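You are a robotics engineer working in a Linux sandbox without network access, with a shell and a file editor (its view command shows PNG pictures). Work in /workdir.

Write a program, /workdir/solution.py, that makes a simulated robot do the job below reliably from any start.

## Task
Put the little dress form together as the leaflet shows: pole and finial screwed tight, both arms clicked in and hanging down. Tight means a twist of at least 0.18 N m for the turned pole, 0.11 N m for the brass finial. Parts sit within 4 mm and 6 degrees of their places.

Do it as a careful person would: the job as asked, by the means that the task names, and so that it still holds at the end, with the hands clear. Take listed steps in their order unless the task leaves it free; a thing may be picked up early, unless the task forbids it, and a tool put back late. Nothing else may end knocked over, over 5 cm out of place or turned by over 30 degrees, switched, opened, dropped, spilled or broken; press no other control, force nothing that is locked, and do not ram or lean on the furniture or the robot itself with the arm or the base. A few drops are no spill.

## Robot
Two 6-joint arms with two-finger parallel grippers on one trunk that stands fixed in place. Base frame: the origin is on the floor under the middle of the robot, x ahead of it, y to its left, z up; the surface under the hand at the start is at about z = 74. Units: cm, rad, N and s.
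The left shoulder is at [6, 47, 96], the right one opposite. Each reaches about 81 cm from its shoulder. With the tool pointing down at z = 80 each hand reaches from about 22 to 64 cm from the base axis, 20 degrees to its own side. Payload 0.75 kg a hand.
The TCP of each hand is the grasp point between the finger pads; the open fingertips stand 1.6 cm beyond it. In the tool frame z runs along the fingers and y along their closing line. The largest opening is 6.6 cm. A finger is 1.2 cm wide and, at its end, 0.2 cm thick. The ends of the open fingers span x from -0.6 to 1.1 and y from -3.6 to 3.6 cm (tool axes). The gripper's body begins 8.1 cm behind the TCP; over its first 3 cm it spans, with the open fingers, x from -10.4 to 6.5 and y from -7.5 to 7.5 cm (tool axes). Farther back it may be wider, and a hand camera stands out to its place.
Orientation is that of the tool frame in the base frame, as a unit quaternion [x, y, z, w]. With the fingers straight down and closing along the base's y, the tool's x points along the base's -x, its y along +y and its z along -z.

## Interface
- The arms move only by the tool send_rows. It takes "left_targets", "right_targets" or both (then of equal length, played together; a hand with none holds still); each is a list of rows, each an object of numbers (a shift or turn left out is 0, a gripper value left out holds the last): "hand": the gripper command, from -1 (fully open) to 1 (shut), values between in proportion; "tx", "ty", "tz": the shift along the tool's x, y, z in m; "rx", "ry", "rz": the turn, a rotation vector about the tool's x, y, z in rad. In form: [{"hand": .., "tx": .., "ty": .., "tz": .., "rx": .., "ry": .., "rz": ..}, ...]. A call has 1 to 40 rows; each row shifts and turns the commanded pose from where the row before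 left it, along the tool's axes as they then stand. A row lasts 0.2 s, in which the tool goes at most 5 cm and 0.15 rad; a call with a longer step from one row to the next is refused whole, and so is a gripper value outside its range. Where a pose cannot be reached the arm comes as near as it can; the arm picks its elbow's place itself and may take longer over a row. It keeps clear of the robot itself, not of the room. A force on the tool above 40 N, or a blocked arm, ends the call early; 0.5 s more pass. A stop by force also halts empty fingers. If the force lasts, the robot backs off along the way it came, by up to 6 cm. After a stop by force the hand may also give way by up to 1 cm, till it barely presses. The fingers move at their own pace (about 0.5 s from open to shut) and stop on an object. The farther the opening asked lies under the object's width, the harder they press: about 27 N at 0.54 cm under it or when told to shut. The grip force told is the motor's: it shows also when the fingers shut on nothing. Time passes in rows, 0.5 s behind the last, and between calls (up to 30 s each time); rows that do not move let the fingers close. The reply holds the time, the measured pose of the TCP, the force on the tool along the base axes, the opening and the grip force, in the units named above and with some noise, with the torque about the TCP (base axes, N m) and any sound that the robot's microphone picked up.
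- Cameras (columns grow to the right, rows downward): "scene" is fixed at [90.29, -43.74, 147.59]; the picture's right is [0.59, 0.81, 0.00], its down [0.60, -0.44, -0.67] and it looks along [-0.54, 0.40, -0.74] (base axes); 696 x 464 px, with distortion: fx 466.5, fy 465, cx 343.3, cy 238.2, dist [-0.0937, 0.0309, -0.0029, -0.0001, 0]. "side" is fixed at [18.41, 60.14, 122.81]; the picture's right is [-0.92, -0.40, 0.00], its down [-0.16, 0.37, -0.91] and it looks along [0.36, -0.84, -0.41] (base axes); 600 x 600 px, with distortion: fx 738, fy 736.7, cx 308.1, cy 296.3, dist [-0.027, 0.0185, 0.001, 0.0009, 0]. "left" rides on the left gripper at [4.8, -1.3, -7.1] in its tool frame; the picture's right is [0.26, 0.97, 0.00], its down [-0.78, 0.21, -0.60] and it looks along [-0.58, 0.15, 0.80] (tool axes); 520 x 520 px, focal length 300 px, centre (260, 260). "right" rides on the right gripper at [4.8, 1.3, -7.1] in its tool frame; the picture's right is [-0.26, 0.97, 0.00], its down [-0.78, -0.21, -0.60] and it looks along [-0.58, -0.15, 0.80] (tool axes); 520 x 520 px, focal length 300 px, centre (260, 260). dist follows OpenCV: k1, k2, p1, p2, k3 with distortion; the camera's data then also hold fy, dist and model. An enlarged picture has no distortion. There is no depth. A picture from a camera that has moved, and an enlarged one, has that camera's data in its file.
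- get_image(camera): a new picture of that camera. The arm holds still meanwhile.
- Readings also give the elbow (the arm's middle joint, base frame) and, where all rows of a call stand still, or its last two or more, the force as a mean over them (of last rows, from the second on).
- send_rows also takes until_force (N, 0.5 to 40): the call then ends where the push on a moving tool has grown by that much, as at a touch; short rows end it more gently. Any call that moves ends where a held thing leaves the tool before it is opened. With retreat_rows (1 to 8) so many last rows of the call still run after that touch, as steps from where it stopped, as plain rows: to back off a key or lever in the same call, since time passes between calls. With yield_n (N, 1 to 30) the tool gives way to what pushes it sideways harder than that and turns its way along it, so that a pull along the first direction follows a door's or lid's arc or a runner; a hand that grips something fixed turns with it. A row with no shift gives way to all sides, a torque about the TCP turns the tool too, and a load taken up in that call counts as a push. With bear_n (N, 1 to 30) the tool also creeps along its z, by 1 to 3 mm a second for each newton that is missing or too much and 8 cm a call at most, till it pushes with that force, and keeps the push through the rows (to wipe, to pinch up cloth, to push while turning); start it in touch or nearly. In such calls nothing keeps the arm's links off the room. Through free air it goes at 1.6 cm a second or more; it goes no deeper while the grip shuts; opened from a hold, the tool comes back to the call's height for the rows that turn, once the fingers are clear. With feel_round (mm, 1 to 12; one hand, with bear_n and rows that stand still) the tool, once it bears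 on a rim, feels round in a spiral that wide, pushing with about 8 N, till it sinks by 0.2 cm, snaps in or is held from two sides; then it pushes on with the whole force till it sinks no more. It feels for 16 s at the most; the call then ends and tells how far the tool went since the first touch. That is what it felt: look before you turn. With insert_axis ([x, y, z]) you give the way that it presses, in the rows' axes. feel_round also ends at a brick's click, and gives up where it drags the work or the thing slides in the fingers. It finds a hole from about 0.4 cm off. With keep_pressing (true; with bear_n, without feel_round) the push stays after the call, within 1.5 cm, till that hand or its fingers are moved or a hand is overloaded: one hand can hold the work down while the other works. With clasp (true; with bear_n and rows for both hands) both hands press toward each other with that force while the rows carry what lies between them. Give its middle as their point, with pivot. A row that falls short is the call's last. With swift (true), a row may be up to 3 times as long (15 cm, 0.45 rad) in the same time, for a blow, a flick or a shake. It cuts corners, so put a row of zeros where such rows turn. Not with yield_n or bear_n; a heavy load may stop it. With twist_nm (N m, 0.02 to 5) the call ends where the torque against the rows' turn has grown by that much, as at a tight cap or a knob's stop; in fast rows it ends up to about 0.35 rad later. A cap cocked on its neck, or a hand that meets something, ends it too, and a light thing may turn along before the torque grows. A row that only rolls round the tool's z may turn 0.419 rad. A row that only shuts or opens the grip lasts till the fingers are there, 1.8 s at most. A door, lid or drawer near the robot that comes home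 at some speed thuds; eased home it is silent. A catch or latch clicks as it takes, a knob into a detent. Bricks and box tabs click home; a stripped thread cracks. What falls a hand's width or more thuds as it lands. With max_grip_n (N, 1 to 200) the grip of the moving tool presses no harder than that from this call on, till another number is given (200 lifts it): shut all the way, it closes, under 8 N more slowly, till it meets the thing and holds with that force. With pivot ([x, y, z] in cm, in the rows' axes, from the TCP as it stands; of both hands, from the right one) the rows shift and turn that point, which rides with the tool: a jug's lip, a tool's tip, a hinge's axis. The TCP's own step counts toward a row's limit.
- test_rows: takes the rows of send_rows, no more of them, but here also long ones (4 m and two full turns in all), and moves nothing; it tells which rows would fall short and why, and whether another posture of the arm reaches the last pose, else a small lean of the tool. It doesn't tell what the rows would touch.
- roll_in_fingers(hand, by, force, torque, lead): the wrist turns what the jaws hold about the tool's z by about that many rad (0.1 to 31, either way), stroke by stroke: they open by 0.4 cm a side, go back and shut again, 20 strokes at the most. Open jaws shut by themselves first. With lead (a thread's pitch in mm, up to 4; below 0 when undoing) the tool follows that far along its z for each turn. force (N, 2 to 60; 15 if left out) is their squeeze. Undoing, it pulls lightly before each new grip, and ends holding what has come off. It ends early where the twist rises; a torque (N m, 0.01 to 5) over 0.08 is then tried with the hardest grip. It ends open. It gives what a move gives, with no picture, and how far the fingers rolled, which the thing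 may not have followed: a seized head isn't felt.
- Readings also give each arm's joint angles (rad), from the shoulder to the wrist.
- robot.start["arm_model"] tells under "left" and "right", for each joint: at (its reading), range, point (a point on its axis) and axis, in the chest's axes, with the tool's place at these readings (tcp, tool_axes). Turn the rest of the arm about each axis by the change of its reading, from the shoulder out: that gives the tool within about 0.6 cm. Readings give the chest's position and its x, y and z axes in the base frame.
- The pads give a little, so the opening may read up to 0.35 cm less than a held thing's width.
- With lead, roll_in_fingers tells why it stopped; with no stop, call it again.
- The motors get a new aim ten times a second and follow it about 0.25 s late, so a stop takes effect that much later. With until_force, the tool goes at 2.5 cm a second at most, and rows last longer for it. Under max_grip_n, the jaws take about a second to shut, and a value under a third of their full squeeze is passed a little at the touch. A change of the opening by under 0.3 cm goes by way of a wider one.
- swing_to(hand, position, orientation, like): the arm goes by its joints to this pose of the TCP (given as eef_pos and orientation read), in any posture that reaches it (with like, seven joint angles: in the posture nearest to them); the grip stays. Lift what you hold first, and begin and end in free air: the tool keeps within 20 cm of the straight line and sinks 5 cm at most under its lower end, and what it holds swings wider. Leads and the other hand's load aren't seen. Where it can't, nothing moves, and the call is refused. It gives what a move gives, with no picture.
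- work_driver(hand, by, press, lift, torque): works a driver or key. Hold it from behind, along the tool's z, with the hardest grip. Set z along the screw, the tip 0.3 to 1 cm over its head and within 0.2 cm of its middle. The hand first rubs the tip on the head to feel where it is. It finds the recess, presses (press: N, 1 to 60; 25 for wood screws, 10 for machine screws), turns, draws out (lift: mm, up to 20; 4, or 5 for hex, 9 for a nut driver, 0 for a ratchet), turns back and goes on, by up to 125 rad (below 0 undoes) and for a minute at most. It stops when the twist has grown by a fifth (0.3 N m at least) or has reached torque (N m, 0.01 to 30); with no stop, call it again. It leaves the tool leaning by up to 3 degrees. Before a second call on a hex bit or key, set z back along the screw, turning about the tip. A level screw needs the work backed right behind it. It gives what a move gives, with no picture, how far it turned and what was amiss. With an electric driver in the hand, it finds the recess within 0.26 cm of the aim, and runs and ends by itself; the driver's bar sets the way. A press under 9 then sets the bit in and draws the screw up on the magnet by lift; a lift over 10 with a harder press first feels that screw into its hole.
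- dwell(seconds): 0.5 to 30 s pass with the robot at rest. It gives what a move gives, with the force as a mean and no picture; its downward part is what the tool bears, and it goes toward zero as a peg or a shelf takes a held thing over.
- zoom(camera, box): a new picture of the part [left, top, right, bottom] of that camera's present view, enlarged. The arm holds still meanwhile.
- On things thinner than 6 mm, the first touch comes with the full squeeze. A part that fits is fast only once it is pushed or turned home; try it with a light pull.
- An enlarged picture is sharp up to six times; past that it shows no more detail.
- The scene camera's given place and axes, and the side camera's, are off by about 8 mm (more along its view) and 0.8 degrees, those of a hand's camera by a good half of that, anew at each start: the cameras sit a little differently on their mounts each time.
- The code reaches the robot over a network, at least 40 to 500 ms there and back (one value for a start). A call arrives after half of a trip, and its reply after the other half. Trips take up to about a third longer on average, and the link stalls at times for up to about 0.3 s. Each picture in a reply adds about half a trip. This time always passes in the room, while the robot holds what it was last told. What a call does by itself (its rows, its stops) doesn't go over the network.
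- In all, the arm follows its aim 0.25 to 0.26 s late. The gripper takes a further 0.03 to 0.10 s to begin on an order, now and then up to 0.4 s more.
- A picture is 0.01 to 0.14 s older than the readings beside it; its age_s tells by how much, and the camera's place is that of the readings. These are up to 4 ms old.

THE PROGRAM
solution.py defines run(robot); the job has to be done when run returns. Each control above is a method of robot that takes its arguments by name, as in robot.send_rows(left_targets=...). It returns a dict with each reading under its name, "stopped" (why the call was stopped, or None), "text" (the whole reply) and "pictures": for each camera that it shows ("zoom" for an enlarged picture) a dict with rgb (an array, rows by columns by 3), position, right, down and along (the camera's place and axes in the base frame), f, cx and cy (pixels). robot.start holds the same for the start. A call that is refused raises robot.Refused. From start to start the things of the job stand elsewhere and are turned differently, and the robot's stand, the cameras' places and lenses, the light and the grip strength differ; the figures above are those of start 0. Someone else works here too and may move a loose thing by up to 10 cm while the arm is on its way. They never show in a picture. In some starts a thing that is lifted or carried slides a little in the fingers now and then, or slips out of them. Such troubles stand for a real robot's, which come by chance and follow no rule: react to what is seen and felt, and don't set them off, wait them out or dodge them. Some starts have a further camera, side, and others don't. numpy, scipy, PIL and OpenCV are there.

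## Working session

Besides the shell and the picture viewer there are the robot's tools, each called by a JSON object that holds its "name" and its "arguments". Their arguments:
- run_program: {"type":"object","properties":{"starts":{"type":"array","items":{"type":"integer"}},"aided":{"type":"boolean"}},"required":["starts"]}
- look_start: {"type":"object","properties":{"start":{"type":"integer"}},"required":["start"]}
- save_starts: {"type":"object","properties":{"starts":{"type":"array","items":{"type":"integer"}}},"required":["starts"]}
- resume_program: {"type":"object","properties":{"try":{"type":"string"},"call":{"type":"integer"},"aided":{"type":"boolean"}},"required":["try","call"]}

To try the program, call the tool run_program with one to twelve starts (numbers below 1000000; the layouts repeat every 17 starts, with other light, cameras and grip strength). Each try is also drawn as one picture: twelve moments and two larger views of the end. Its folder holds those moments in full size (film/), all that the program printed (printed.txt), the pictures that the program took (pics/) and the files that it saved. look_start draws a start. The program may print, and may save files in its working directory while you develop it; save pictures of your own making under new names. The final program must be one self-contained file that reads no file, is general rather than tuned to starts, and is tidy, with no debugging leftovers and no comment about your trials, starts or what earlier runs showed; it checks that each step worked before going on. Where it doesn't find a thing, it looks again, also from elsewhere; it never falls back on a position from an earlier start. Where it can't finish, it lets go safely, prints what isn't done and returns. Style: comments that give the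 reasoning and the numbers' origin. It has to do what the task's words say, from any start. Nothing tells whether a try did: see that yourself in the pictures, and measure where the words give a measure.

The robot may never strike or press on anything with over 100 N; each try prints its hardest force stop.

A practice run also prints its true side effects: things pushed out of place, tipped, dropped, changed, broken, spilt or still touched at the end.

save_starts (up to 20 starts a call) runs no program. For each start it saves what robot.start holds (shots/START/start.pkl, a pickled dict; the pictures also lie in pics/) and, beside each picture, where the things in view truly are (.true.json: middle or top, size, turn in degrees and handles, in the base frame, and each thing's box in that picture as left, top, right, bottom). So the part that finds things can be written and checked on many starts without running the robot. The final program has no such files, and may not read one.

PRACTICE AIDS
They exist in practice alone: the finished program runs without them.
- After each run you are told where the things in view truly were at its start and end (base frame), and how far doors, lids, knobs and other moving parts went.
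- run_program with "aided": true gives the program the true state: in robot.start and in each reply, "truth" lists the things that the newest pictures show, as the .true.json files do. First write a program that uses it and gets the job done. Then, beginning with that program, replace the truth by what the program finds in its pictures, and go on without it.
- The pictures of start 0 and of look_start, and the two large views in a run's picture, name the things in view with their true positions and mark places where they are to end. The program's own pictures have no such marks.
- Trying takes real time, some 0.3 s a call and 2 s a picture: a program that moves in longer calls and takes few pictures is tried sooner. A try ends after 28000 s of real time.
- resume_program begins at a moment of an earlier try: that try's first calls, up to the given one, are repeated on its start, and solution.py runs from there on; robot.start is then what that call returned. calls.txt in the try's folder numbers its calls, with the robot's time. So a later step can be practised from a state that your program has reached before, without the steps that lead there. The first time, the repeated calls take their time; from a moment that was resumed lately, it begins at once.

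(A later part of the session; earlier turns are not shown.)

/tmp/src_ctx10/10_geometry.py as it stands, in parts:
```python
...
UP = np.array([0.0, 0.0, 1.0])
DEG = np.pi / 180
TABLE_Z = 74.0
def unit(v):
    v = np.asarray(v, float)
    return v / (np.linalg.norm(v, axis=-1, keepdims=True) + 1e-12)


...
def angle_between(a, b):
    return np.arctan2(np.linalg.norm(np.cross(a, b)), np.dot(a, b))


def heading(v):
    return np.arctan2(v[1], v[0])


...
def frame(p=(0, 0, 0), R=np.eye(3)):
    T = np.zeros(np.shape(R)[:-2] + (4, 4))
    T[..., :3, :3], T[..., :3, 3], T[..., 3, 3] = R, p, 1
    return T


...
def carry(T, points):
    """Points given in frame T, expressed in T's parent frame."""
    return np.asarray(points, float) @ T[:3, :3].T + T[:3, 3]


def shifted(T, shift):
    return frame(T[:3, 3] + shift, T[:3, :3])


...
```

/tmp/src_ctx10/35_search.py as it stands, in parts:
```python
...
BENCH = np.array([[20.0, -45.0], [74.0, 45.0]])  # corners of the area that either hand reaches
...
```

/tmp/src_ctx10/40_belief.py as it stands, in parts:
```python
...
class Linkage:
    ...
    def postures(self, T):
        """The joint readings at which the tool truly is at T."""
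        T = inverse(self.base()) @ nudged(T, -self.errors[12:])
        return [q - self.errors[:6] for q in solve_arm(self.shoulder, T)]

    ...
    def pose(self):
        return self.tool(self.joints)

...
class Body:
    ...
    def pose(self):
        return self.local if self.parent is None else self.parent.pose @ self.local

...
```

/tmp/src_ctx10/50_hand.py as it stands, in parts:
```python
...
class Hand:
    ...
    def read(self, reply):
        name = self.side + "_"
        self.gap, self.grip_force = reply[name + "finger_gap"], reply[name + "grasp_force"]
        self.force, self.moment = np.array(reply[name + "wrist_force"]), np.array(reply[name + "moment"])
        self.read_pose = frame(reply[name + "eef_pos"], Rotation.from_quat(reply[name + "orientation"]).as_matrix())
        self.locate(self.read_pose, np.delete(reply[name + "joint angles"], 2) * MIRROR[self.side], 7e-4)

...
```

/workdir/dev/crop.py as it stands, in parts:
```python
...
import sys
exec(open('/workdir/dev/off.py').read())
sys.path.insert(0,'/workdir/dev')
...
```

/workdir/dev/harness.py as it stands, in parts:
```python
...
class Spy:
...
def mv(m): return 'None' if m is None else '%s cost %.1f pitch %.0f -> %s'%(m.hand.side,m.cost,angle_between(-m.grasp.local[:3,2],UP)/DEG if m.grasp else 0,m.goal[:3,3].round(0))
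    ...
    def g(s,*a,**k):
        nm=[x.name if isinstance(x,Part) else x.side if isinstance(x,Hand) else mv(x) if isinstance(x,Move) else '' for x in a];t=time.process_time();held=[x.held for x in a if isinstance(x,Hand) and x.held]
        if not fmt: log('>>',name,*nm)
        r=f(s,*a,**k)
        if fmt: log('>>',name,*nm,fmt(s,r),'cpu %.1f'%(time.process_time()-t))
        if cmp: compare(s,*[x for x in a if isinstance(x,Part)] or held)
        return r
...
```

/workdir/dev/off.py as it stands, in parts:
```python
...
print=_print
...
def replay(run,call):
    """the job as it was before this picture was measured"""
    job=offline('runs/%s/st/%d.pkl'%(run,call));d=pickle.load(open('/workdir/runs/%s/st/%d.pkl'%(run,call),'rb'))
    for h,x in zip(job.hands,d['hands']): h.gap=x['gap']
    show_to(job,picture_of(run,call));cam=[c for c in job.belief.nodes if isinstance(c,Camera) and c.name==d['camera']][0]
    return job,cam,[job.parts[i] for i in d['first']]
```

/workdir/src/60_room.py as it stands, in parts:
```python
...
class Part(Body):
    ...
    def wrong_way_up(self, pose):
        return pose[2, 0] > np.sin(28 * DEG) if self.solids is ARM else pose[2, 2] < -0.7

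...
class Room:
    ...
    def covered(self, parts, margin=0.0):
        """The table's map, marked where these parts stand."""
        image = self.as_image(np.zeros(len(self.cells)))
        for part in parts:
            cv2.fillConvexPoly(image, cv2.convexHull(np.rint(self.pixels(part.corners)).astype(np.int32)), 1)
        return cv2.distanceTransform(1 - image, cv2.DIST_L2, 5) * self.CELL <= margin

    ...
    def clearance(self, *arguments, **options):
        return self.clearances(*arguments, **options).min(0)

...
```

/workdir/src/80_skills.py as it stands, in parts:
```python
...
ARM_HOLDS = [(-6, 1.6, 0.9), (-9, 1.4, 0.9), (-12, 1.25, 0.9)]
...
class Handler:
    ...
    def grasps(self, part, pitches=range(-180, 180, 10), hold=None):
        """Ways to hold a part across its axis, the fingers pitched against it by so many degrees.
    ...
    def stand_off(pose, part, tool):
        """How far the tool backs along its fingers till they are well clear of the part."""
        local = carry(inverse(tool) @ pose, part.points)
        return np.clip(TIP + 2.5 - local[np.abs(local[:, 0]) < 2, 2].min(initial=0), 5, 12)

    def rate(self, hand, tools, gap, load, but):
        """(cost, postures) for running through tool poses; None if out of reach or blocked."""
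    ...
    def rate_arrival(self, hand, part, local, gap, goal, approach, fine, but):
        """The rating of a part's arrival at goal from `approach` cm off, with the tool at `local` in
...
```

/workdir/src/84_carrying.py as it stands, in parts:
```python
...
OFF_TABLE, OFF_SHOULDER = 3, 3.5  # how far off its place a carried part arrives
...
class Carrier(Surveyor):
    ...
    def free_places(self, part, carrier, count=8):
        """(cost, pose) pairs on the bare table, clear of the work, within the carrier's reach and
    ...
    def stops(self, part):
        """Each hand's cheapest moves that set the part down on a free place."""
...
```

View /workdir/runs/048_start141/film.png

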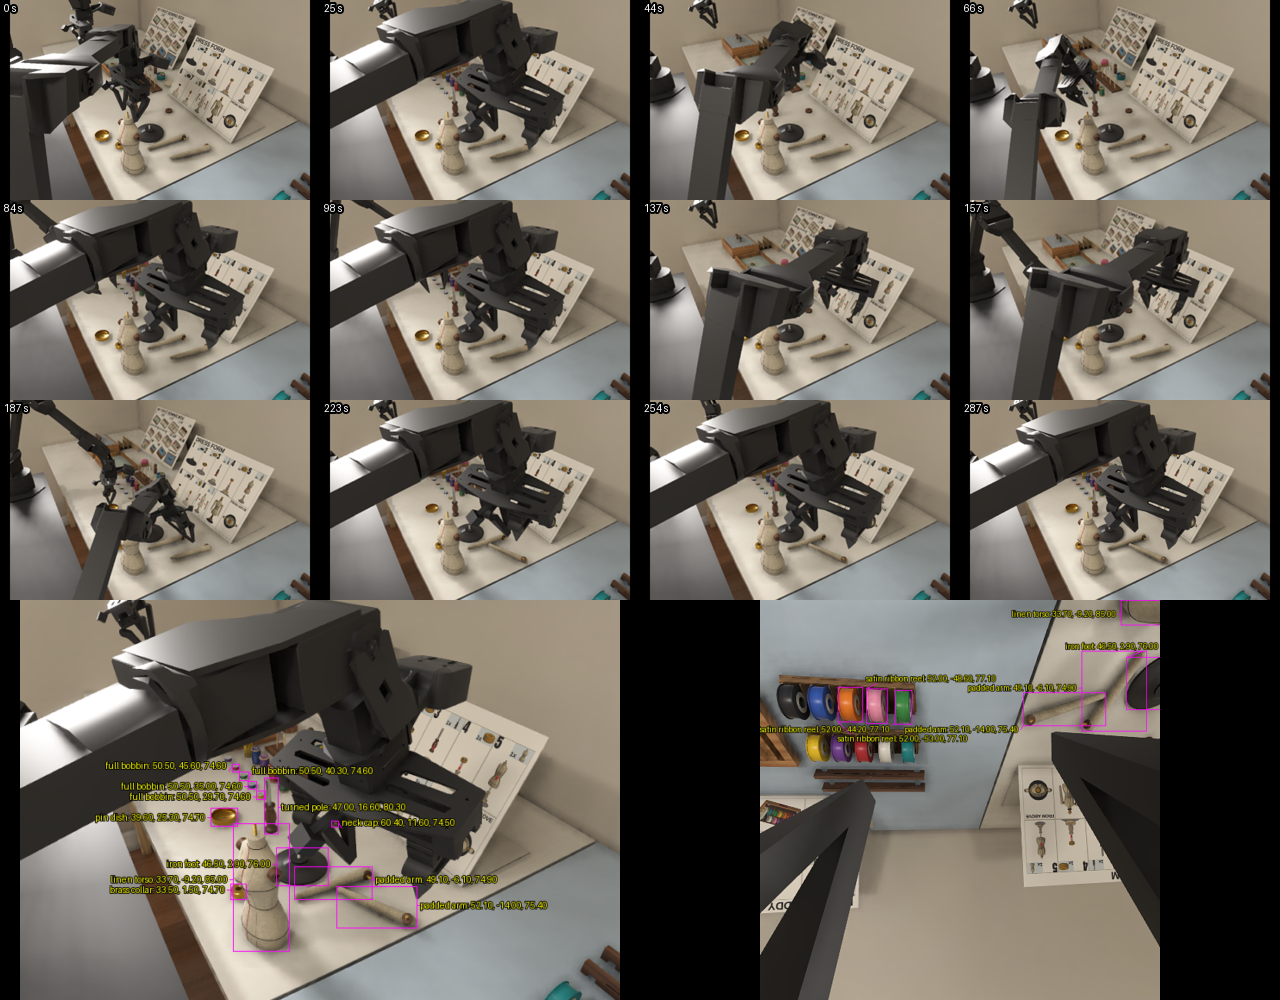

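```bash
cd /workdir; sed -n 29,153p src/60_room.py; cat > /tmp/t30.py <<'EOF'
exec(open('/workdir/dev/off.py').read())
job,cam,first=replay('048_start141',101)
for a in job.arms:
    print(a.centre, 'peg up', np.degrees(np.arcsin(a.pose[2,0])), 'axis',a.pose[:3,2], a.wrong_way_up(a.pose))
a=[a for a in job.arms if a.wrong_way_up(a.pose)][0]
gs=[g for hold in ARM_HOLDS for g in job.grasps(a,hold=hold)]
print(len(gs), sorted(set(np.round([unit(g.local[:2,2])[0] for g in gs],2))))
for h in job.hands: print(h.side,len(job.free_places(a,h)))
print([mv(m) for m in job.stops(a)])
EOF
python3 /tmp/t30.py; python3 dev/pics.py 048_start141 96 99
```

```text
class Part(Body):
    def __init__(self, belief, name, solids, heavy=False):
        super().__init__(belief, None, np.eye(4), np.zeros(6))
        self.name, self.solids, self.heavy, self.known, self.upset = name, solids, heavy, False, False
        self.points = skin_points(solids)
        self.hull = hull_of(self.points)
        self.middle = (self.points.min(0) + self.points.max(0)) / 2
        self.size = np.linalg.norm(self.points - self.middle, axis=1).max()
        self.girth = np.median(np.ptp(self.points, axis=0)) / 2

    @property
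    def centre(self):
        return carry(self.pose, self.middle)

    @property
    def corners(self):
        return carry(self.pose, self.hull.corners)

    @property
    def stuffed(self):
        return self.solids[0].colour == "linen"

    def all_round(self, pose, count):
        """The pose set down with its middle over the table's origin, in so many turns."""
        middle = carry(pose @ self.solids[0].pose, self.solids[0].middle)
        pose = shifted(pose, -np.r_[middle[:2], carry(pose, self.points)[:, 2].min()])
        return [frame(R=about(2, yaw)) @ pose for yaw in np.arange(count) * 2 * np.pi / count]

    def rests(self):
        """The poses in which the part is laid out, about the table's origin, without their twins."""
        if self.solids is ARM:
            # It lies with its peg level; the thick end lifts its axis by 0.022.
            rest = frame(UP * 0.99, about(1, np.pi / 2 - 0.022) @ about(2, np.pi / 2))
            rest = shifted(rest, -carry(rest @ ARM[0].pose, ARM[0].middle) * [1, 1, 0])
            return [frame(R=about(2, yaw)) @ rest for yaw in np.arange(45) * 8 * DEG]
        return [frame(R=about(2, yaw)) for yaw in np.arange(9 if self.stuffed else 1) * 20 * DEG]

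    def falls(self):
        """The same for a part that has fallen: a flat one upside down, a long one on its side, the
        torso on its front or back. The top sinks by the angle at which two rims touch the table."""
        ways = {"turned pole": [(4, 90)], "brass finial": [(-12, 90)], "linen torso": [(-1, 90), (5, -90)],
                "pin dish": [(90, 0)], "neck cap": [(90, 0)]}
        return [self.all_round(frame(R=about(1, (90 + sunk) * DEG) @ about(2, spin * DEG)), 1 if sunk == 90 else 45)
                for sunk, spin in ways.get(self.name, ())]

    def leanings(self):
        """And for one that has come to rest propped on another, by steps of its tilt."""
        flat = self.solids in (DISH, COLLAR, CAP)
        lying = self.falls() + [self.rests()] * (flat or self.solids is ARM)
        tilts = (0.3, 0.7) if flat else (-0.2, 0.2) if self.heavy else (-0.45, -0.2, 0.2, 0.45)
        return [self.all_round(frame(R=about(1, tilt)) @ poses[0], 12 if flat else 45)
                for poses in lying for tilt in tilts]

    def wrong_way_up(self, pose):
        return pose[2, 0] > np.sin(28 * DEG) if self.solids is ARM else pose[2, 2] < -0.7

    def place(self, pose, propped=False):
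        """Take it to lie where a search has found it: on the table, or propped on another part."""
        upright = abs(pose[2, 2]) > 0.9
        sinking, tilting = (0.3, 0.05) if propped else (0.02, 0.015) if self.solids is ARM else \
            (0.02, 0.001) if upright else (0.3, 0.04)
        self.put(None, pose, [0.8, 0.8, sinking, tilting, tilting, 0.06])
        self.known = True

    def lose(self):
        self.put(None, self.pose, np.zeros(6))
        self.known, self.upset = False, True

    def spun(self, pose, angle):
        """The pose after a turn about the part's length."""
        return pose @ self.solids[0].pose @ frame(R=about(2, angle)) @ inverse(self.solids[0].pose)

    def twins(self, pose):
        """Poses that look much like this one: a stuffed part after half a turn about its length.
        Once it has been handled or lost, a padded arm may lie on any side that keeps its peg off
        the table, and a flat part upside down."""
        if self.solids is ARM and self.upset:
            return [twin for twin in (self.spun(pose, k * np.pi / 3) for k in range(6)) if twin[2, 0] > -0.4]
        if self.solids in (DISH, CAP) and self.upset:
            return [pose, pose @ frame(2 * self.middle, about(0, np.pi))]
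        return [pose, self.spun(pose, np.pi)] if self.stuffed else [pose]

    def lay_against(self, normal):
        """A padded arm lies and is gripped as if it had six sides, with an edge in line with its
        peg. Turn it so that the nearest side lies against the face that has this normal."""
        if self.solids is ARM:
            self.local = self.spun(self.local, heading(normal @ self.pose[:3, :3]) % (np.pi / 3) - np.pi / 6)

    def loosen_spin(self, sd):
        twist = twist_between(self.local, self.spun(self.local, 0.01)) * 100 * sd * self.stuffed
        self.belief.covariance[np.ix_(self.slot, self.slot)] += np.outer(twist, twist)

    def tipped(self, tools, ends):
        """Whether these tool poses tip a heavy part so far that it would swivel in the fingers."""
        up = ends[0, 2, :3]
        limit = max(12 * DEG, angle_between(up, ends[1, 2, :3]) + 12 * DEG)
        return self.heavy and (tools[:, 2, :3] @ up).min() < np.cos(limit)

    def tipped_between(self, hand, start, end):
        tools = hand.linkage.tool(np.linspace(start, end, 7))
        return bool(self.tipped(tools, tools[[0, -1]]))

    def unsettle(self):
        """Allow for all the ways in which it can have moved: between the pads, on the table, or
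        within the play of the stud that it sits on, and with all that is under it."""
        if isinstance(self.parent, Linkage):
            self.belief.loosen(self.slot, [0.7, 0.03, 0.7, 0.01, 0.2, 0.02])
        elif self.parent is None:
            self.belief.loosen(self.slot, [0.4, 0.4, 0, 0, 0, 0.08])
        else:
            self.belief.loosen(self.slot, [0.03, 0.03, 0.1, 0.1 if self.solids is ARM else 0.008, 0.008, 0.06])
            self.parent.unsettle()
        if self.solids is not ARM or not isinstance(self.parent, Part):
            self.loosen_spin(0.25)

    @property
    def root(self):
        return self.parent.root if isinstance(self.parent, Part) else self

    def rides_on(self, other):
        node = self
        while isinstance(node, Body) and node is not other:
            node = node.parent
        return node is other

[49.547 -6.493 74.855] peg up 0.5427555990887993 axis [1.    0.    0.021] False
[ 52.398 -14.484  75.529] peg up 60.56827046063385 axis [ 0.444 -0.894 -0.051] True
192 [np.float64(-1.0), np.float64(-0.99), np.float64(-0.98), np.float64(-0.96), np.float64(-0.82), np.float64(-0.75), np.float64(-0.72), np.float64(-0.7), np.float64(-0.68), np.float64(-0.67), np.float64(-0.66), np.float64(-0.65), np.float64(-0.64), np.float64(-0.63), np.float64(-0.61), np.float64(-0.6), np.float64(-0.57), np.float64(-0.51), np.float64(-0.29), np.float64(1.0)]
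left 33
right 16
[]
```

View /tmp/s.png

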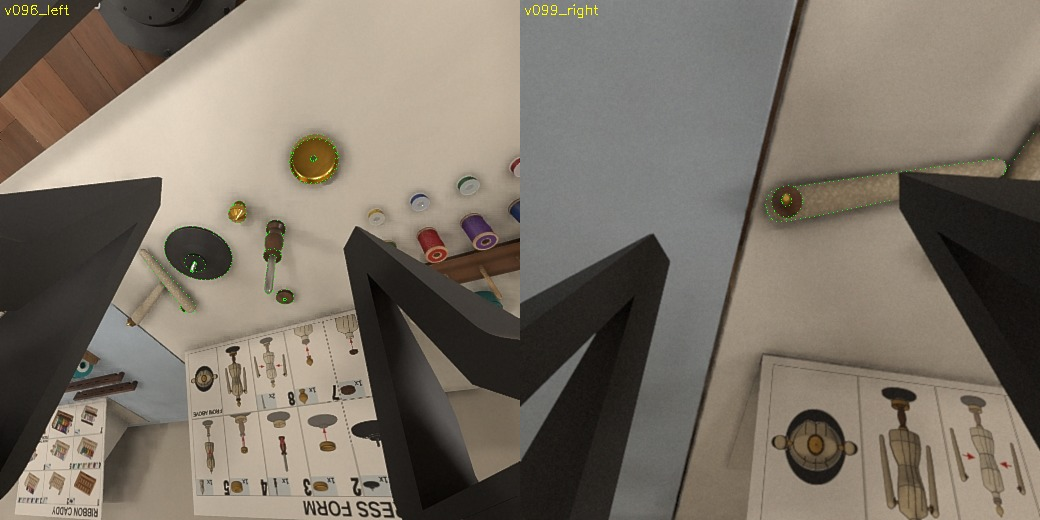

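```bash
cd /workdir; cat >> /tmp/t30.py <<'EOF'
gs=[g for g in gs if unit(g.local[:2,2])[0]>-0.8]
h=job.hands[1]
ok=[]
for g in gs:
    tool=a.pose@g.local
    back=job.stand_off(a.pose,a,tool)
    r=job.rate(h,[tool,shifted(tool,UP*3),tool@frame((0,0,-back/2)),tool@frame((0,0,-back))],g.gap,[],[a])
    if r: ok.append(g)
print('takeable',len(ok),[(round(float(unit(g.local[:2,2])[0]),2),round(float(g.local[2,3]),1),round(float(g.local[2,2]),2)) for g in ok])
pl=job.free_places(a,h)
print([(carry(p,a.middle).round(0)[:2].tolist(),round(heading(p[:3,2])/DEG)) for c,p in pl])
for g in ok[:40]:
    n=sum(bool(list(h.postures(p@g.local))) for c,p in pl)
    m=sum(job.rate_arrival(h,a,g.local,g.gap,p,OFF_TABLE,False,()) is not None for c,p in pl)
    print(round(float(unit(g.local[:2,2])[0]),2),round(float(g.local[2,3]),1),round(float(g.local[2,2]),2),'lean at goal %.0f'%(angle_between((pl[0][1]@g.local)[:3,2],-UP)/DEG),n,m)
cv2.imwrite('/tmp/s.png',cv2.resize((job.room.bare*120+job.room.covered(job.parts)*100).astype(np.uint8)[::-1,::-1],None,fx=3,fy=3,interpolation=0))
print(BENCH, job.place)
EOF
python3 /tmp/t30.py | tail -n +7; sed -n 155,222p src/60_room.py
```

```text
takeable 0 []
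[([44.0, -18.0], 8), ([48.0, -16.0], 8), ([48.0, -14.0], -172), ([38.0, -18.0], 8), ([38.0, -16.0], -172), ([52.0, -14.0], 8), ([52.0, -12.0], -172), ([29.0, -5.0], 98), ([29.0, -11.0], 98), ([27.0, -11.0], -82), ([41.0, -11.0], -52), ([56.0, -16.0], 8), ([56.0, -16.0], 38), ([56.0, -14.0], 158), ([56.0, -14.0], -172), ([56.0, -16.0], -22)]
[[ 20. -45.]
 [ 74.  45.]] [33. 13. 74.]
class Room:
    """Knows where things are, and plans the arms' ways between them."""
    LINK = 3.8  # radius of the arms' links
    CELL = 0.5  # of the table's map

    def __init__(self, hands, parts):
        self.hands, self.parts = hands, parts
        self.cells = grid(*BENCH, self.CELL)
        self.bare, self.clutter = np.zeros(len(self.cells), bool), np.zeros((0, 3))
        self.reaches = np.array([[52.0, 0]])  # (x, y) as far out as the table is known to be open

    @property
    def floor(self):
        """Travel stays above the cotton reels, and above the tall parts' height while one is not found."""
        return TABLE_Z + (3 if all(p.root.known for p in self.parts if p.solids in (POLE, TORSO)) else 22)

    def leaflet_x(self, y):
        """The leaflet stands behind all parts, askew by a few degrees at the most."""
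        return (self.reaches[:, 0] - 0.15 * np.abs(np.asarray(y)[..., None] - self.reaches[:, 1])).max(-1)

    def as_image(self, cells):
        return cells.reshape(-1, int(np.ptp(BENCH[:, 1]) / self.CELL)).astype(np.uint8)

    def pixels(self, points):
        return (points[..., 1::-1] - BENCH[0, ::-1]) / self.CELL

    def covered(self, parts, margin=0.0):
        """The table's map, marked where these parts stand."""
        image = self.as_image(np.zeros(len(self.cells)))
        for part in parts:
            cv2.fillConvexPoly(image, cv2.convexHull(np.rint(self.pixels(part.corners)).astype(np.int32)), 1)
        return cv2.distanceTransform(1 - image, cv2.DIST_L2, 5) * self.CELL <= margin

    def map_table(self, searches):
        """Find the bare table, what stands on it besides the parts, and the leaflet's foot line."""
        shown, plain = np.zeros((2, len(self.cells)))
        for search in searches:
            search.refresh()
            seen = search.view.shows(self.cells, search.robot_screens() + self.part_screens([]))
            shown += seen
            plain += seen & pick(search.plain, search.view.project(self.cells))
        # Tall things hide what lies behind them, so a third of the views is enough.
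        under_parts = self.covered(self.parts, 1.6)
        bare = cv2.morphologyEx(self.as_image(plain > shown / 3) | under_parts, cv2.MORPH_OPEN, np.ones((5, 5)))
        bare = cv2.morphologyEx(bare, cv2.MORPH_CLOSE, np.ones((3, 3)))
        islands = cv2.connectedComponents(bare, connectivity=4)[1]
        self.bare = np.isin(islands, islands[under_parts & (bare > 0)])
        outline = cv2.fillConvexPoly(0 * bare, cv2.convexHull(cv2.findNonZero(self.bare.astype(np.uint8))), 1)
        things = (cv2.erode(outline, np.ones((7, 7))) > 0) & ~self.bare & (self.as_image(shown > 0) > 0)
        things[1::2] = things[:, 1::2] = False
        # Bobbins and reels are all taken to be as high as the reels, 4.4 cm.
        self.clutter = np.vstack([self.cells[things.ravel()] + UP * z for z in (1.5, 4.4)])
        centres = np.array([p.centre for p in self.parts])
        column, row = np.rint(self.pixels(centres)).astype(int).T
        beyond = np.pad(self.bare[row.max():, column.min():column.max()], ((0, 1), (0, 0)))
        foot_line = centres[:, 0].max() + np.median(beyond.argmin(0)) * self.CELL
        self.reaches = np.array([(max(p.corners[:, 0].max() + 1, foot_line), p.centre[1]) for p in self.parts])

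    def space(self, points, but):
        """How far points over the table are from its rim and from all that stands on it."""
        free = self.bare & ~self.covered([p for p in self.parts if p.known and p not in but])
        distance = cv2.distanceTransform(np.pad(free, 1).astype(np.uint8), cv2.DIST_L2, 5) * self.CELL
        return pick(distance, self.pixels(points) + 1)

    def other(self, hand):
        return next(h for h in self.hands if h is not hand)

    def part_screens(self, but):
```

```bash
cd /workdir; cat > /tmp/t31.py <<'EOF'
exec(open('/workdir/dev/off.py').read())
job,cam,first=replay('048_start141',101)
a=[a for a in job.arms if a.wrong_way_up(a.pose)][0]
print('peg',a.pose[:3,0], 'reaches',job.room.reaches.T)
h=job.hands[1]
for hold in ARM_HOLDS:
  for g in job.grasps(a,hold=hold):
    tool=a.pose@g.local
    if g.cost>0.45+0.2*max(-6-hold[0],0): continue
    back=job.stand_off(a.pose,a,tool)
    tools=[tool,shifted(tool,UP*3),tool@frame((0,0,-back/2)),tool@frame((0,0,-back))]
    r=job.rate(h,tools,g.gap,[],[a])
    qs=list(h.postures(tool))
    cl=[round(float(job.room.clearance(h,[q],g.gap,[],[a,job.hands[0]],TABLE_Z-1.5,2).min()),1) for q in qs]
    cl2=[round(float(job.room.clearance(h,[q],g.gap,[],[*job.parts,job.hands[0]],TABLE_Z-1.5,2).min()),1) for q in qs]
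    print(hold[0],'%.2f'%unit(g.local[:2,2])[0],'z',tool[:3,2].round(2),'x',tool[:3,0].round(1),bool(r),cl,cl2)
EOF
python3 /tmp/t31.py | cut -c1-150; sed -n '/def clearances/,/def rungs/p' src/60_room.py
```

```text
peg [-0.418 -0.258  0.871] reaches [[ 68.439  68.439  68.439  68.439  68.439  68.439  68.439  68.439  68.439]
 [  2.528   9.547  16.316   1.188  -9.592  11.16   13.412  -6.622 -14.082]]
-6 -0.99 z [ 0.44 -0.19 -0.88] x [ 0.3 -0.9  0.3] True [1.6, 1.6] [1.6, 1.6]
-6 -0.63 z [-0.15 -0.46 -0.88] x [ 0.5 -0.8  0.3] False [] []
-6 -0.99 z [ 0.38 -0.03 -0.92] x [ 0.4 -0.9  0.2] True [1.6, 1.6] [1.6, 1.6]
-6 -0.64 z [-0.23 -0.31 -0.92] x [ 0.5 -0.9  0.2] False [] []
-6 -0.99 z [ 0.32  0.13 -0.94] x [ 0.4 -0.9  0. ] True [1.6] [1.6]
-6 -0.65 z [-0.31 -0.15 -0.94] x [ 0.4 -0.9  0. ] False [] []
-6 -0.99 z [ 0.24  0.29 -0.93] x [ 0.5 -0.9 -0.1] True [1.6, 1.6] [1.6, 1.6]
-6 -0.66 z [-0.37  0.01 -0.93] x [ 0.4 -0.9 -0.1] False [] []
-6 -0.99 z [ 0.16  0.43 -0.89] x [ 0.5 -0.8 -0.3] True [1.0, 1.0] [1.0, 1.0]
-6 -0.67 z [-0.43  0.17 -0.89] x [ 0.3 -0.9 -0.3] False [] []
-6 -0.99 z [ 0.16  0.43 -0.89] x [-0.5  0.8  0.3] True [1.0, 1.0] [1.0, 1.0]
-6 -0.67 z [-0.43  0.17 -0.89] x [-0.3  0.9  0.3] False [] []
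-6 -0.99 z [ 0.24  0.29 -0.93] x [-0.5  0.9  0.1] True [1.5, 1.5] [1.5, 1.5]
-6 -0.66 z [-0.37  0.01 -0.93] x [-0.4  0.9  0.1] False [] []
-6 -0.99 z [ 0.32  0.13 -0.94] x [-0.4  0.9 -0. ] True [1.5] [1.5]
-6 -0.65 z [-0.31 -0.15 -0.94] x [-0.4  0.9 -0. ] False [] []
-6 -0.99 z [ 0.38 -0.03 -0.92] x [-0.4  0.9 -0.2] True [1.5, 1.5] [1.5, 1.5]
-6 -0.64 z [-0.23 -0.31 -0.92] x [-0.5  0.9 -0.2] False [] []
-6 -0.99 z [ 0.44 -0.19 -0.88] x [-0.3  0.9 -0.3] True [1.5, 1.5] [1.5, 1.5]
-6 -0.63 z [-0.15 -0.46 -0.88] x [-0.5  0.8 -0.3] False [] []
-9 -0.99 z [ 0.44 -0.19 -0.88] x [ 0.3 -0.9  0.3] False [1.0, 1.0] [1.6, 1.6]
-9 -0.63 z [-0.15 -0.46 -0.88] x [ 0.5 -0.8  0.3] False [] []
-9 -0.99 z [ 0.38 -0.03 -0.92] x [ 0.4 -0.9  0.2] True [1.6, 1.6] [1.6, 1.6]
-9 -0.64 z [-0.23 -0.31 -0.92] x [ 0.5 -0.9  0.2] False [] []
-9 -0.99 z [ 0.32  0.13 -0.94] x [ 0.4 -0.9  0. ] True [1.6, 1.6] [1.6, 1.6]
-9 -0.65 z [-0.31 -0.15 -0.94] x [ 0.4 -0.9  0. ] False [] []
-9 -0.99 z [ 0.24  0.29 -0.93] x [ 0.5 -0.9 -0.1] True [1.6, 1.6] [1.6, 1.6]
-9 -0.66 z [-0.37  0.01 -0.93] x [ 0.4 -0.9 -0.1] False [] []
-9 -0.99 z [ 0.16  0.43 -0.89] x [ 0.5 -0.8 -0.3] True [1.6, 1.6] [1.6, 1.6]
-9 -0.67 z [-0.43  0.17 -0.89] x [ 0.3 -0.9 -0.3] False [] []
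-9 -0.99 z [ 0.16  0.43 -0.89] x [-0.5  0.8  0.3] True [1.5, 1.5] [1.5, 1.5]
-9 -0.67 z [-0.43  0.17 -0.89] x [-0.3  0.9  0.3] False [] []
-9 -0.99 z [ 0.24  0.29 -0.93] x [-0.5  0.9  0.1] True [1.5, 1.5] [1.5, 1.5]
-9 -0.66 z [-0.37  0.01 -0.93] x [-0.4  0.9  0.1] False [] []
-9 -0.99 z [ 0.32  0.13 -0.94] x [-0.4  0.9 -0. ] True [1.5, 1.5] [1.5, 1.5]
-9 -0.65 z [-0.31 -0.15 -0.94] x [-0.4  0.9 -0. ] False [] []
-9 -0.99 z [ 0.38 -0.03 -0.92] x [-0.4  0.9 -0.2] True [1.5, 1.5] [1.5, 1.5]
-9 -0.64 z [-0.23 -0.31 -0.92] x [-0.5  0.9 -0.2] False [] []
-9 -0.99 z [ 0.44 -0.19 -0.88] x [-0.3  0.9 -0.3] False [1.0, 1.0] [1.5, 1.5]
-9 -0.63 z [-0.15 -0.46 -0.88] x [-0.5  0.8 -0.3] False [] []
-12 -0.99 z [ 0.44 -0.19 -0.88] x [ 0.3 -0.9  0.3] False [-0.7, -0.7] [1.6, 1.6]
-12 -0.63 z [-0.15 -0.46 -0.88] x [ 0.5 -0.8  0.3] False [] []
-12 -0.99 z [ 0.38 -0.03 -0.92] x [ 0.4 -0.9  0.2] False [1.2, 1.2] [1.6, 1.6]
-12 -0.64 z [-0.23 -0.31 -0.92] x [ 0.5 -0.9  0.2] False [] []
-12 -0.99 z [ 0.32  0.13 -0.94] x [ 0.4 -0.9  0. ] True [1.4, 1.4] [1.6, 1.6]
-12 -0.65 z [-0.31 -0.15 -0.94] x [ 0.4 -0.9  0. ] False [] []
-12 -0.99 z [ 0.24  0.29 -0.93] x [ 0.5 -0.9 -0.1] True [1.3] [1.6]
-12 -0.66 z [-0.37  0.01 -0.93] x [ 0.4 -0.9 -0.1] False [] []
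-12 -0.99 z [ 0.16  0.43 -0.89] x [ 0.5 -0.8 -0.3] True [1.2, 1.2] [1.6, 1.6]
-12 -0.67 z [-0.43  0.17 -0.89] x [ 0.3 -0.9 -0.3] False [] []
-12 -0.99 z [ 0.16  0.43 -0.89] x [-0.5  0.8  0.3] True [1.2, 1.2] [1.5, 1.5]
-12 -0.67 z [-0.43  0.17 -0.89] x [-0.3  0.9  0.3] False [] []
-12 -0.99 z [ 0.24  0.29 -0.93] x [-0.5  0.9  0.1] True [1.3] [1.5]
-12 -0.66 z [-0.37  0.01 -0.93] x [-0.4  0.9  0.1] False [] []
-12 -0.99 z [ 0.32  0.13 -0.94] x [-0.4  0.9 -0. ] True [1.4, 1.4] [1.5, 1.5]
-12 -0.65 z [-0.31 -0.15 -0.94] x [-0.4  0.9 -0. ] False [] []
-12 -0.99 z [ 0.38 -0.03 -0.92] x [-0.4  0.9 -0.2] False [1.2, 1.2] [1.5, 1.5]
-12 -0.64 z [-0.23 -0.31 -0.92] x [-0.5  0.9 -0.2] False [] []
-12 -0.99 z [ 0.44 -0.19 -0.88] x [-0.3  0.9 -0.3] False [-0.7, -0.7] [1.5, 1.5]
-12 -0.63 z [-0.15 -0.46 -0.88] x [-0.5  0.8 -0.3] False [] []
    def clearances(self, hand, postures, gap=None, load=None, but=(), floor=TABLE_Z, enough=5.0):
        """For each posture, how far the arm stays above the floor and, up to `enough`, from all else.
        `load` is a list of (part, its pose in the tool); what the hand holds now, if left out."""
        postures = np.atleast_2d(postures)
        tools = hand.linkage.tool(postures)
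        _, elbows, wrists, _ = chain(hand.shoulder, postures + hand.linkage.errors[:6])
        if load is None:
            load = [(p, inverse(hand.pose) @ p.pose) for p in self.parts if p.rides_on(hand.linkage)]
        pieces = [(pose, s) for pose, solids in hand.solids(np.eye(4), gap) for s in solids]
        pieces += [(pose, part.hull) for part, pose in load]
        corners = np.vstack([carry(pose, s.corners) for pose, s in pieces])
        corners = np.einsum("nij,kj->nki", tools[:, :3, :3], corners) + tools[:, None, :3, 3]
        links = np.linspace(elbows, wrists, 4).swapaxes(0, 1)
        height = np.minimum(corners[..., 2].min(1), links[..., 2].min(1) - self.LINK) - floor
        clear = np.minimum(self.furniture(corners).min(1), self.furniture(links).min(1) - self.LINK).clip(max=enough)
        points, radii = self.obstacles(hand, [*but, *(part for part, _ in load)])
        if len(points):
            clear = np.minimum(clear, (to_segments(points, elbows, wrists) - radii).min(1) - self.LINK)
            local = np.einsum("nki,nij->nkj", points - tools[:, None, :3, 3], tools[:, :3, :3])
            for pose, solid in pieces:
                box_of = carry(pose, solid.corners)
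                pad = enough + radii[:, None]
                i, k = np.nonzero(((local > box_of.min(0) - pad) & (local < box_of.max(0) + pad)).all(2))
                np.minimum.at(clear, i, solid.distance(carry(inverse(pose), local[i, k])) - radii[k])
        return np.array([height, clear])

    def raised(self, hand, q, height, aside=0.0):
        """A posture with the tool higher up, drawn in and tipped outward as far as that takes."""
        pose = hand.linkage.tool(q)
        outward = level(heading(pose[:3, 3] - hand.shoulder))
        for inward, tip in [(0, 0), (0.3, 0.015), (0.6, 0.03), (0.9, 0.045)]:
            twist = height * np.r_[UP + aside - inward * outward, tip * np.cross(outward, UP)]
            for higher in hand.postures(nudged(pose, twist)):
                if np.abs(higher - q).max() < 0.6 + 0.04 * height:
                    return higher
        return None

    def rungs(self, hand, q, height, gap):
```

```bash
cd /workdir; grep -n PRINT runs/048_start143/log.txt | cut -c1-260; n=$(grep "does not reach there" runs/048_start143/log.txt | head -1 | cut -d' ' -f1); dev/lg 048_start143 $((n-22)) $((n+3)) 170;  n=$(grep "does not bend" runs/048_start143/log.txt | head -1 | cut -d' ' -f1); echo; dev/lg 048_start143 $((n-14)) $((n+3)) 170
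```

```text
577:442 PRINT Step 7, the finial, screwed tight: the brass finial is not where it was. ['work', 'f', 'screw_finial', 'put_on', 'mount', 'take', 'close_on']
814:636 PRINT Step 8, the first padded arm: the right arm does not reach there. ['add_arms', 'hang', 'take', 'glide', 'line', 'posture']
963:754 PRINT Step 8, the second padded arm: the right wrist does not bend the other way. ['work', 'f', 'add_arms', 'hang', 'go', 'travel', 'pass_straight']
1095:855 PRINT The dress form is together. ['free_hand', 'put_back', 'put_down', 'deliveries', 'rate_arrival', 'rate', 'posture']
614  l grip1 38.41 17.78 107.75 F 2 -2 0.0 gap 2.38 16.5
615  l roll2 38.39 17.82 107.73 F 5 -4 4.1 Mz -0.08
616 v616_left f653 foot 0.99/0/0.3, torso 0.96/7/0.7 d[-0.06 -0.03 -0.08], cap 0.92/3/0.4, finial 0.80/0/0.6
616 >> regrip left brass finial  
617  l grip1 38.48 17.79 107.72 F 1 -2 0.9 gap 3.39 0.0
618  l roll2 38.29 17.89 107.73 F -1 2 -2.8 Mz 0.08
619 v619_left f574 foot 1.01/0/0.1, torso 0.95/2/0.7 d[-0.09  0.1  -0.08], cap 0.93/2/0.6, finial 0.78/0/1.0
620  l follow5 38.26 17.94 108.01 F -1 0 -0.6
621  l follow5 38.38 17.81 108.13 F -1 1 -1.0
622  l grip1 38.44 17.77 108.14 F 4 -3 4.5 gap 2.42 16.4
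623  l roll1 38.45 17.77 108.14 F 3 -1 2.8 Mz -0.11
624 v624_left f687 torso 0.92/9/0.7 d[-0.05 -0.09 -0.05], foot 1.00/5/0.3 d[0.09 0.01 0.03], cap 0.90/14/0.4 d[ 0.04 -0.1   0.01], finial 0.74/1/0.5
624 >> take padded arm right cost 1.4 pitch 99 -> [ 40.  13. 100.]
626  r follow52 52.35 -30.24 80.53 F -1 0 0.3 q [0.21 0.55 1.74 0.55 0.64 2.97]
627 v627_right f497 arm 0.91/2/1.0, arm 0.85/1/0.3
628  r follow5 52.28 -30.07 80.44 F -2 -0 -1.3
629  r grip1 52.30 -30.04 80.45 F 1 0 -1.2 gap 2.85 0.0
630  r follow7 53.34 -29.02 78.33 F -1 0 0.4
631 v631_right f460 arm 0.91/1/1.0, arm 0.96/0/0.1
632  r feed 53.41 -28.82 77.42 F -5 -2 1.2
633  r feed 53.38 -28.64 76.85 F -3 -1 1.5
634  r feed 53.50 -28.41 76.52 F -3 -1 2.6
635  r feed 53.52 -28.53 76.26 F -3 -1 3.4
636  r grip1 53.70 -28.43 76.34 F -1 -0 2.3 gap 1.6 28.3
636 PRINT Step 8, the first padded arm: the right arm does not reach there. ['add_arms', 'hang', 'take', 'glide', 'line', 'posture']
636 >> recover
636 >> free_hand right
638  r relax1 53.73 -28.40 76.34 F -1 0 0.8
638 >> put_down right 

740  r grip1 50.96 -15.38 80.21 F 0 0 -1.4 gap 2.85 0.1
741  r follow7 51.41 -15.80 78.50 F 0 -1 0.0
742 v742_right f505 arm 0.89/4/1.0 d[-0.07 -0.08 -0.  ]
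743  r feed 51.44 -16.25 77.41 F 1 1 1.9
744  r feed 51.42 -16.31 76.76 F 1 1 1.3
745  r feed 51.24 -16.53 76.16 F -5 -4 4.0
746  r feed 51.23 -16.52 76.13 F -1 1 6.1
747  r grip1 51.30 -16.47 76.04 F -2 -1 3.2 gap 1.56 27.8
748  r follow7 51.11 -16.69 77.98 F 2 0 -1.2
749  r follow6 51.42 -16.41 79.16 F 7 5 -1.1
750 v750_right f425 arm 0.94/4/0.6 d[ 0.11 -0.09  0.09]
750 >> present left  
752  r follow49 48.87 -4.25 140.56 F -0 -1 -0.4 q [ 0.84  0.25  0.94 -1.17  0.23 -1.73]
753  r follow12 42.12 -6.95 149.03 F 2 4 -0.5 q [ 0.86  0.11  0.95 -1.39  0.11 -1.55]
754 TEXT send_rows right hand out of reach, approached as far as the arm can: row 2 (row 2: the arm can't take that pose from this posture; short by 0.8 cm and 0.035 rad)
754  r pass_straight3 40.66 -5.64 149.20 F 4 4 -0.6
754 PRINT Step 8, the second padded arm: the right wrist does not bend the other way. ['work', 'f', 'add_arms', 'hang', 'go', 'travel', 'pass_straight']
754 >> recover
754 >> free_hand right
756  r relax1 40.66 -5.65 149.21 F 2 3 0.2
756 >> put_down right 
```

```bash
cd /workdir; sed -n 79,304p src/50_hand.py; dev/lg 048_start130 50 75 170 | grep -B22 -A2 "PRINT" | head -50
```

```text
class Hand:
    """Friction leaves each joint free play: it stands still while its command is within BAND
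    (measured by reversing each joint) and trails by half of that while it moves. So commands lead
    by that half. A steady sag does not matter: `command` is reckoned anew from each joint that moved."""
    BAND = np.array([9, 17, 13, 3, 4, 8]) * 1e-3
    STIFFNESS = np.array([43, 265, 227, 78, 37, 10.4]) * 100  # N cm per rad, from force against lag
    GRAIN = 6e-4  # a change of a joint below this is not worth asking for
    REVERSAL = np.array([1.2, 2, 2, 4, 3, 4]) * 1e-3  # and below this not worth crossing the band for
    STRAIGHT = 0.22  # a wrist bent by less is too near its singular posture

    def __init__(self, robot, belief, side):
        self.robot, self.side, self.shoulder = robot, side, SHOULDER[side]
        self.linkage = Linkage(belief, side)
        self.read(robot.start)
        self.command, self.way = self.joints, np.zeros(6)
        self.shut, self.held, self.way_out = False, None, None
        self.taken_from, self.holding_gap = None, 0.0
        self.strength = 11.8  # N m; the shoulder stalls at about 12.5, though it holds and lowers more
        self.mount = inverse(self.read_pose) @ camera_pose(robot.start["pictures"][side])
        self.camera = Camera(belief, self.linkage, self.mount, [0.35] * 3 + [0.007] * 3, side, robot)

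    @property
    def joints(self):
        return self.linkage.joints

    @property
    def pose(self):
        return self.linkage.pose

    def read(self, reply):
        name = self.side + "_"
        self.gap, self.grip_force = reply[name + "finger_gap"], reply[name + "grasp_force"]
        self.force, self.moment = np.array(reply[name + "wrist_force"]), np.array(reply[name + "moment"])
        self.read_pose = frame(reply[name + "eef_pos"], Rotation.from_quat(reply[name + "orientation"]).as_matrix())
        self.locate(self.read_pose, np.delete(reply[name + "joint angles"], 2) * MIRROR[self.side], 7e-4)

    def locate(self, pose, q, q_sd):
        """Joint angles from the tool's pose, which is read more finely than they are."""
        sd = np.repeat([0.015, 7e-4], 3)
        J = jacobian(self.shoulder, q) / sd[:, None]
        error = twist_between(chain(self.shoulder, q)[0], pose) / sd
        self.linkage.moved_to(q + np.linalg.solve(J.T @ J + np.eye(6) / q_sd ** 2, J.T @ error))

    def solids(self, pose=None, gap=None):
        """The gripper as (pose, solids) pairs."""
        pose, gap = self.pose if pose is None else pose, self.gap if gap is None else gap
        return [(pose, PALM)] + [(pose @ frame((0, side * gap / 2, 0)), [f]) for side, f in FINGERS.items()]

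    def postures(self, pose, spare=0.06):
        """Joint readings that bring the tool to pose, clear of the limits, the nearest first."""
        fit = [q for q in self.linkage.postures(pose)
               if (q > JOINT_LOW + spare).all() and (q < JOINT_HIGH - spare).all()
               and q[2] > 0.3 + 2 * spare and abs(q[4]) > self.STRAIGHT / 2 + 2 * spare and roomy(q) > 15 * spare]
        return sorted(fit, key=lambda q: np.abs(q - self.joints).sum())

    def posture(self, pose, near=None, spare=0.01):
        """The posture for a pose that lies on the same branch as the present one."""
        near = self.joints if near is None else near
        for q in self.postures(pose, spare):
            if np.abs(q - near).max() < 1.2:
                return q
        raise Trouble(f"the {self.side} arm does not reach there")

    def rows(self, commands, gap=None):
        poses = chain(self.shoulder, np.array([self.command, *commands]))[0]
        rows = []
        for before, after in zip(poses, poses[1:]):
            step = inverse(before) @ after
            rows.append(dict(zip(("tx", "ty", "tz", "rx", "ry", "rz"),
                                 map(float, np.r_[step[:3, 3] / 100, turn_of(step[:3, :3])]))))
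        if gap is not None:
            rows[0]["hand"], self.shut = 1 - 2 * gap / OPEN, False
        return rows

    def send(self, rows, **options):
        for first in range(0, len(rows), 40):
            reply = self.robot.send_rows(**{self.side + "_targets": rows[first:first + 40]}, **options)
            self.read(reply)
            if reply["stopped"]:
                break
        return reply

    def follow(self, path, rest=2, gap=None):
        """Run through the postures of path, a row each, then put the commands back into the
        middle of the bands so that the joints stop creeping. Returns what is left to go."""
        start = q = self.joints
        commands, way = [], np.zeros(6)
        for goal in path:
            moving = np.abs(goal - q) > self.GRAIN
            way = np.where(moving, np.sign(goal - q), way)
            q = np.where(moving, goal, q)
            if not commands:
                commands.append(start + way * self.BAND / 2)
            commands.append(q + way * self.BAND / 2)
        reply = self.send(self.rows(commands + commands[-1:] * rest + [q], gap))
        left = q - self.joints
        stuck = np.abs(self.joints - start) < self.GRAIN
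        self.command, self.way = np.where(stuck, q, self.joints), np.zeros(6)
        if reply["stopped"]:
            self.command = self.joints
            raise Trouble(f"the {self.side} arm was stopped: {reply['stopped']}")
        return left

    def travel(self, waypoints, gap=None):
        """Go through postures on straight lines of the joints, easing off at each corner."""
        path, q, speed = [], self.joints, 3.5 if self.held is None else 2.5
        for goal in waypoints:
            if q[4] * goal[4] < 0:
                bends = np.sign(q[4]) * self.STRAIGHT * np.array([1, 0, -1])
                before, straight, after = q + np.outer(np.clip((q[4] - bends) / (q[4] - goal[4]), 0, 1), goal - q)
                self.follow(path + self.eased(q, before, speed), 1, gap)
                self.pass_straight(straight, after)
                path, q = [], self.joints
            path += self.eased(q, goal, speed)
            q = goal
        self.follow(path, 3, gap)

    def eased(self, q, goal, speed):
        """Rows may be 5 cm and 0.15 rad long; the eased line is pi/2 faster in its middle."""
        poses = chain(self.shoulder, np.linspace(q, goal, 30))[0]
        length = max(np.linalg.norm(np.diff(poses[:, :3, 3], axis=0), axis=1).max() * 29 / speed,
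                     np.linalg.norm(np.diff(poses[:, :3, :3], axis=0), axis=(1, 2)).max() * 29 / 0.18,
                     np.abs(goal - q).max() / 0.16)
        count = int(length * np.pi / 2) + 1
        return [q + (goal - q) * (1 - np.cos(np.pi * i / count)) / 2 for i in range(1, count + 1)]

    def pass_straight(self, straight, after):
        """Rows leave it open which way the arm passes a straight wrist; a swing does not. With a
        long load it may be refused. Rows then do if the wrist bends alone, and if none of the
        robot's aims, two to a row, falls on the straight posture itself."""
        pose, side = chain(self.shoulder, after)[0], np.sign(after[4])
        try:
            self.read(self.robot.swing_to(hand=self.side, position=pose[:3, 3].tolist(),
                                          orientation=Rotation.from_matrix(pose[:3, :3]).as_quat().tolist(),
                                          like=np.insert(after * MIRROR[self.side], 2, 0).tolist()))
        except Trouble:
            self.follow(self.eased(self.joints, np.r_[straight[:4], -0.11 * side, straight[5]], 2.5))
            bends = side * np.array([-0.105, 0.035, 0.15])
            self.send(self.rows([np.r_[self.command[:4], bend, self.command[5]] for bend in bends]))
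        self.command, self.way = self.joints, np.zeros(6)
        if self.joints[4] * side < 0:
            raise Trouble(f"the {self.side} wrist does not bend the other way")

    def line(self, goal, pace):
        """Postures along the straight line of the tool to goal, pace cm apart."""
        start, path = self.pose, [self.joints]
        twist = twist_between(start, goal)
        count = int(max(np.linalg.norm(twist[:3]) / pace, np.linalg.norm(twist[3:]) / 0.08)) + 1
        for i in range(1, count + 1):
            path.append(self.posture(nudged(start, twist * i / count), path[-1]))
        return path[1:]

    def glide(self, goal, pace=1.0):
        self.follow(self.line(goal, pace))
        return twist_between(self.pose, goal)

    def settle(self, goal, within=0.07, tries=4, lever=0.0):
        """Bring the tool to goal in free air, judged at `lever` cm beyond the TCP. The robot's
        aims scatter by about 0.5 mm, so this is partly a matter of trying again."""
        point = np.array([0, 0, lever])
        for attempt in range(tries + 1):
            off = max(np.linalg.norm(carry(goal, point) - carry(self.pose, point)),
                      5 * np.linalg.norm(twist_between(self.pose, goal)[3:]))
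            if off < within or attempt == tries:
                return off
            self.glide(goal)

    def feed(self, goal, axis=None, gain=0.5):
        """One row to goal, and the joints stay at the edges of their bands: the steadiest way to
        make a short move. Only a share of the last error is made up, since about half of it is
        scatter; none along `axis`, where it may come from a touch. Returns what is left to go."""
        expected = self.command - self.way * self.BAND / 2
        error = self.joints - expected
        if axis is not None:
            J = jacobian(self.shoulder, self.joints)
            error -= np.linalg.solve(J, np.r_[axis, 0, 0, 0]) * (axis @ J[:3] @ error)
        error *= np.where(self.way == 0, np.sign(gain), gain)
        step = self.posture(goal) - expected - error
        way = np.where(np.abs(step) > self.REVERSAL, np.sign(step), self.way)
        moves = step * way > 0
        self.command = self.command + moves * error
        command = self.command + moves * step + (way - self.way) * self.BAND / 2
        if self.send(self.rows(self.eased(self.command, command, 4.5)) + [{}])["stopped"]:
            self.command, self.way = self.joints, np.zeros(6)
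            raise Trouble(f"the {self.side} arm met something hard")
        self.command, self.way = command, way
        return twist_between(self.pose, goal)[:3]

    def push(self, goal, force, step=0.3, gain=0.0):
        """Go on to goal in steps; True if the push grows by `force` first. While all joints keep
        going one way their friction is steady, and the force reads to about 1 N."""
        axis = unit(goal[:3, 3] - self.pose[:3, 3])
        ahead = (goal[:3, 3] - self.linkage.tool(self.command - self.way * self.BAND / 2)[:3, 3]) @ axis
        left, free = (goal[:3, 3] - self.pose[:3, 3]) @ axis, self.force @ axis
        while left > step / 2:
            ahead -= step
            lag = self.feed(shifted(goal, -axis * ahead), axis, gain) @ axis
            before, left = left, ahead + lag
            if free - self.force @ axis > force or lag > 1 + force / 5:
                return True
            if before - left > step / 2:
                free = (free + self.force @ axis) / 2
        return False

    def roll(self, angle, **options):
        """Turn the last joint alone; rows that do only that may be 0.419 rad long."""
        count = int(abs(angle) / 0.41) + 1
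        stopped = self.send([{"rz": float(angle / count)}] * count, **options)["stopped"]
        self.command = self.command + [0, 0, 0, 0, 0, angle]
        if stopped:
            self.command, self.way = self.joints, np.zeros(6)
        return stopped

    def lean(self, force, point):
        """The change of the command that makes the arm press with this force at the point."""
        return jacobian(self.shoulder, self.joints, point)[:3].T @ force / self.STIFFNESS

    def relax(self):
        """Stop pushing."""
        q = self.joints
        self.send(self.rows([q]))
        self.command, self.way = q, np.zeros(6)

    def grip(self, gap, force=200):
        self.shut = gap == 0
        self.send([{"hand": float(1 - 2 * min(gap, OPEN) / OPEN)}], max_grip_n=force)
50  l grip1 35.40 12.73 80.71 F 2 -2 -1.2 gap 5.3 0.0
51  l follow8 36.01 12.79 78.04 F 0 -0 0.8
52 v052_left f1290 cap 0.03/0/1.0
52 v052_left f1290 cap 0.02/0/1.0
53  l feed 35.84 12.97 76.94 F 1 0 1.7
54  l feed 35.65 12.89 76.35 F 0 0 1.6
55  l feed 35.60 12.95 76.13 F 1 0 1.7
56  l feed 35.74 12.78 75.87 F -1 1 0.3
57  l feed 35.50 13.05 75.59 F 2 0 4.0
58  l feed 35.49 13.00 75.77 F -3 3 0.7
59  l grip1 35.57 12.97 75.78 F 0 1 0.3 gap 0.0 22.8
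59 PRINT Step 1, the iron foot: the fingers closed to 0.0 cm on the neck cap. ['work', 'f', 'set_foot', 'set_aside', 'shift', 'take', 'close_on']
59 >> recover
59 >> free_hand left
```

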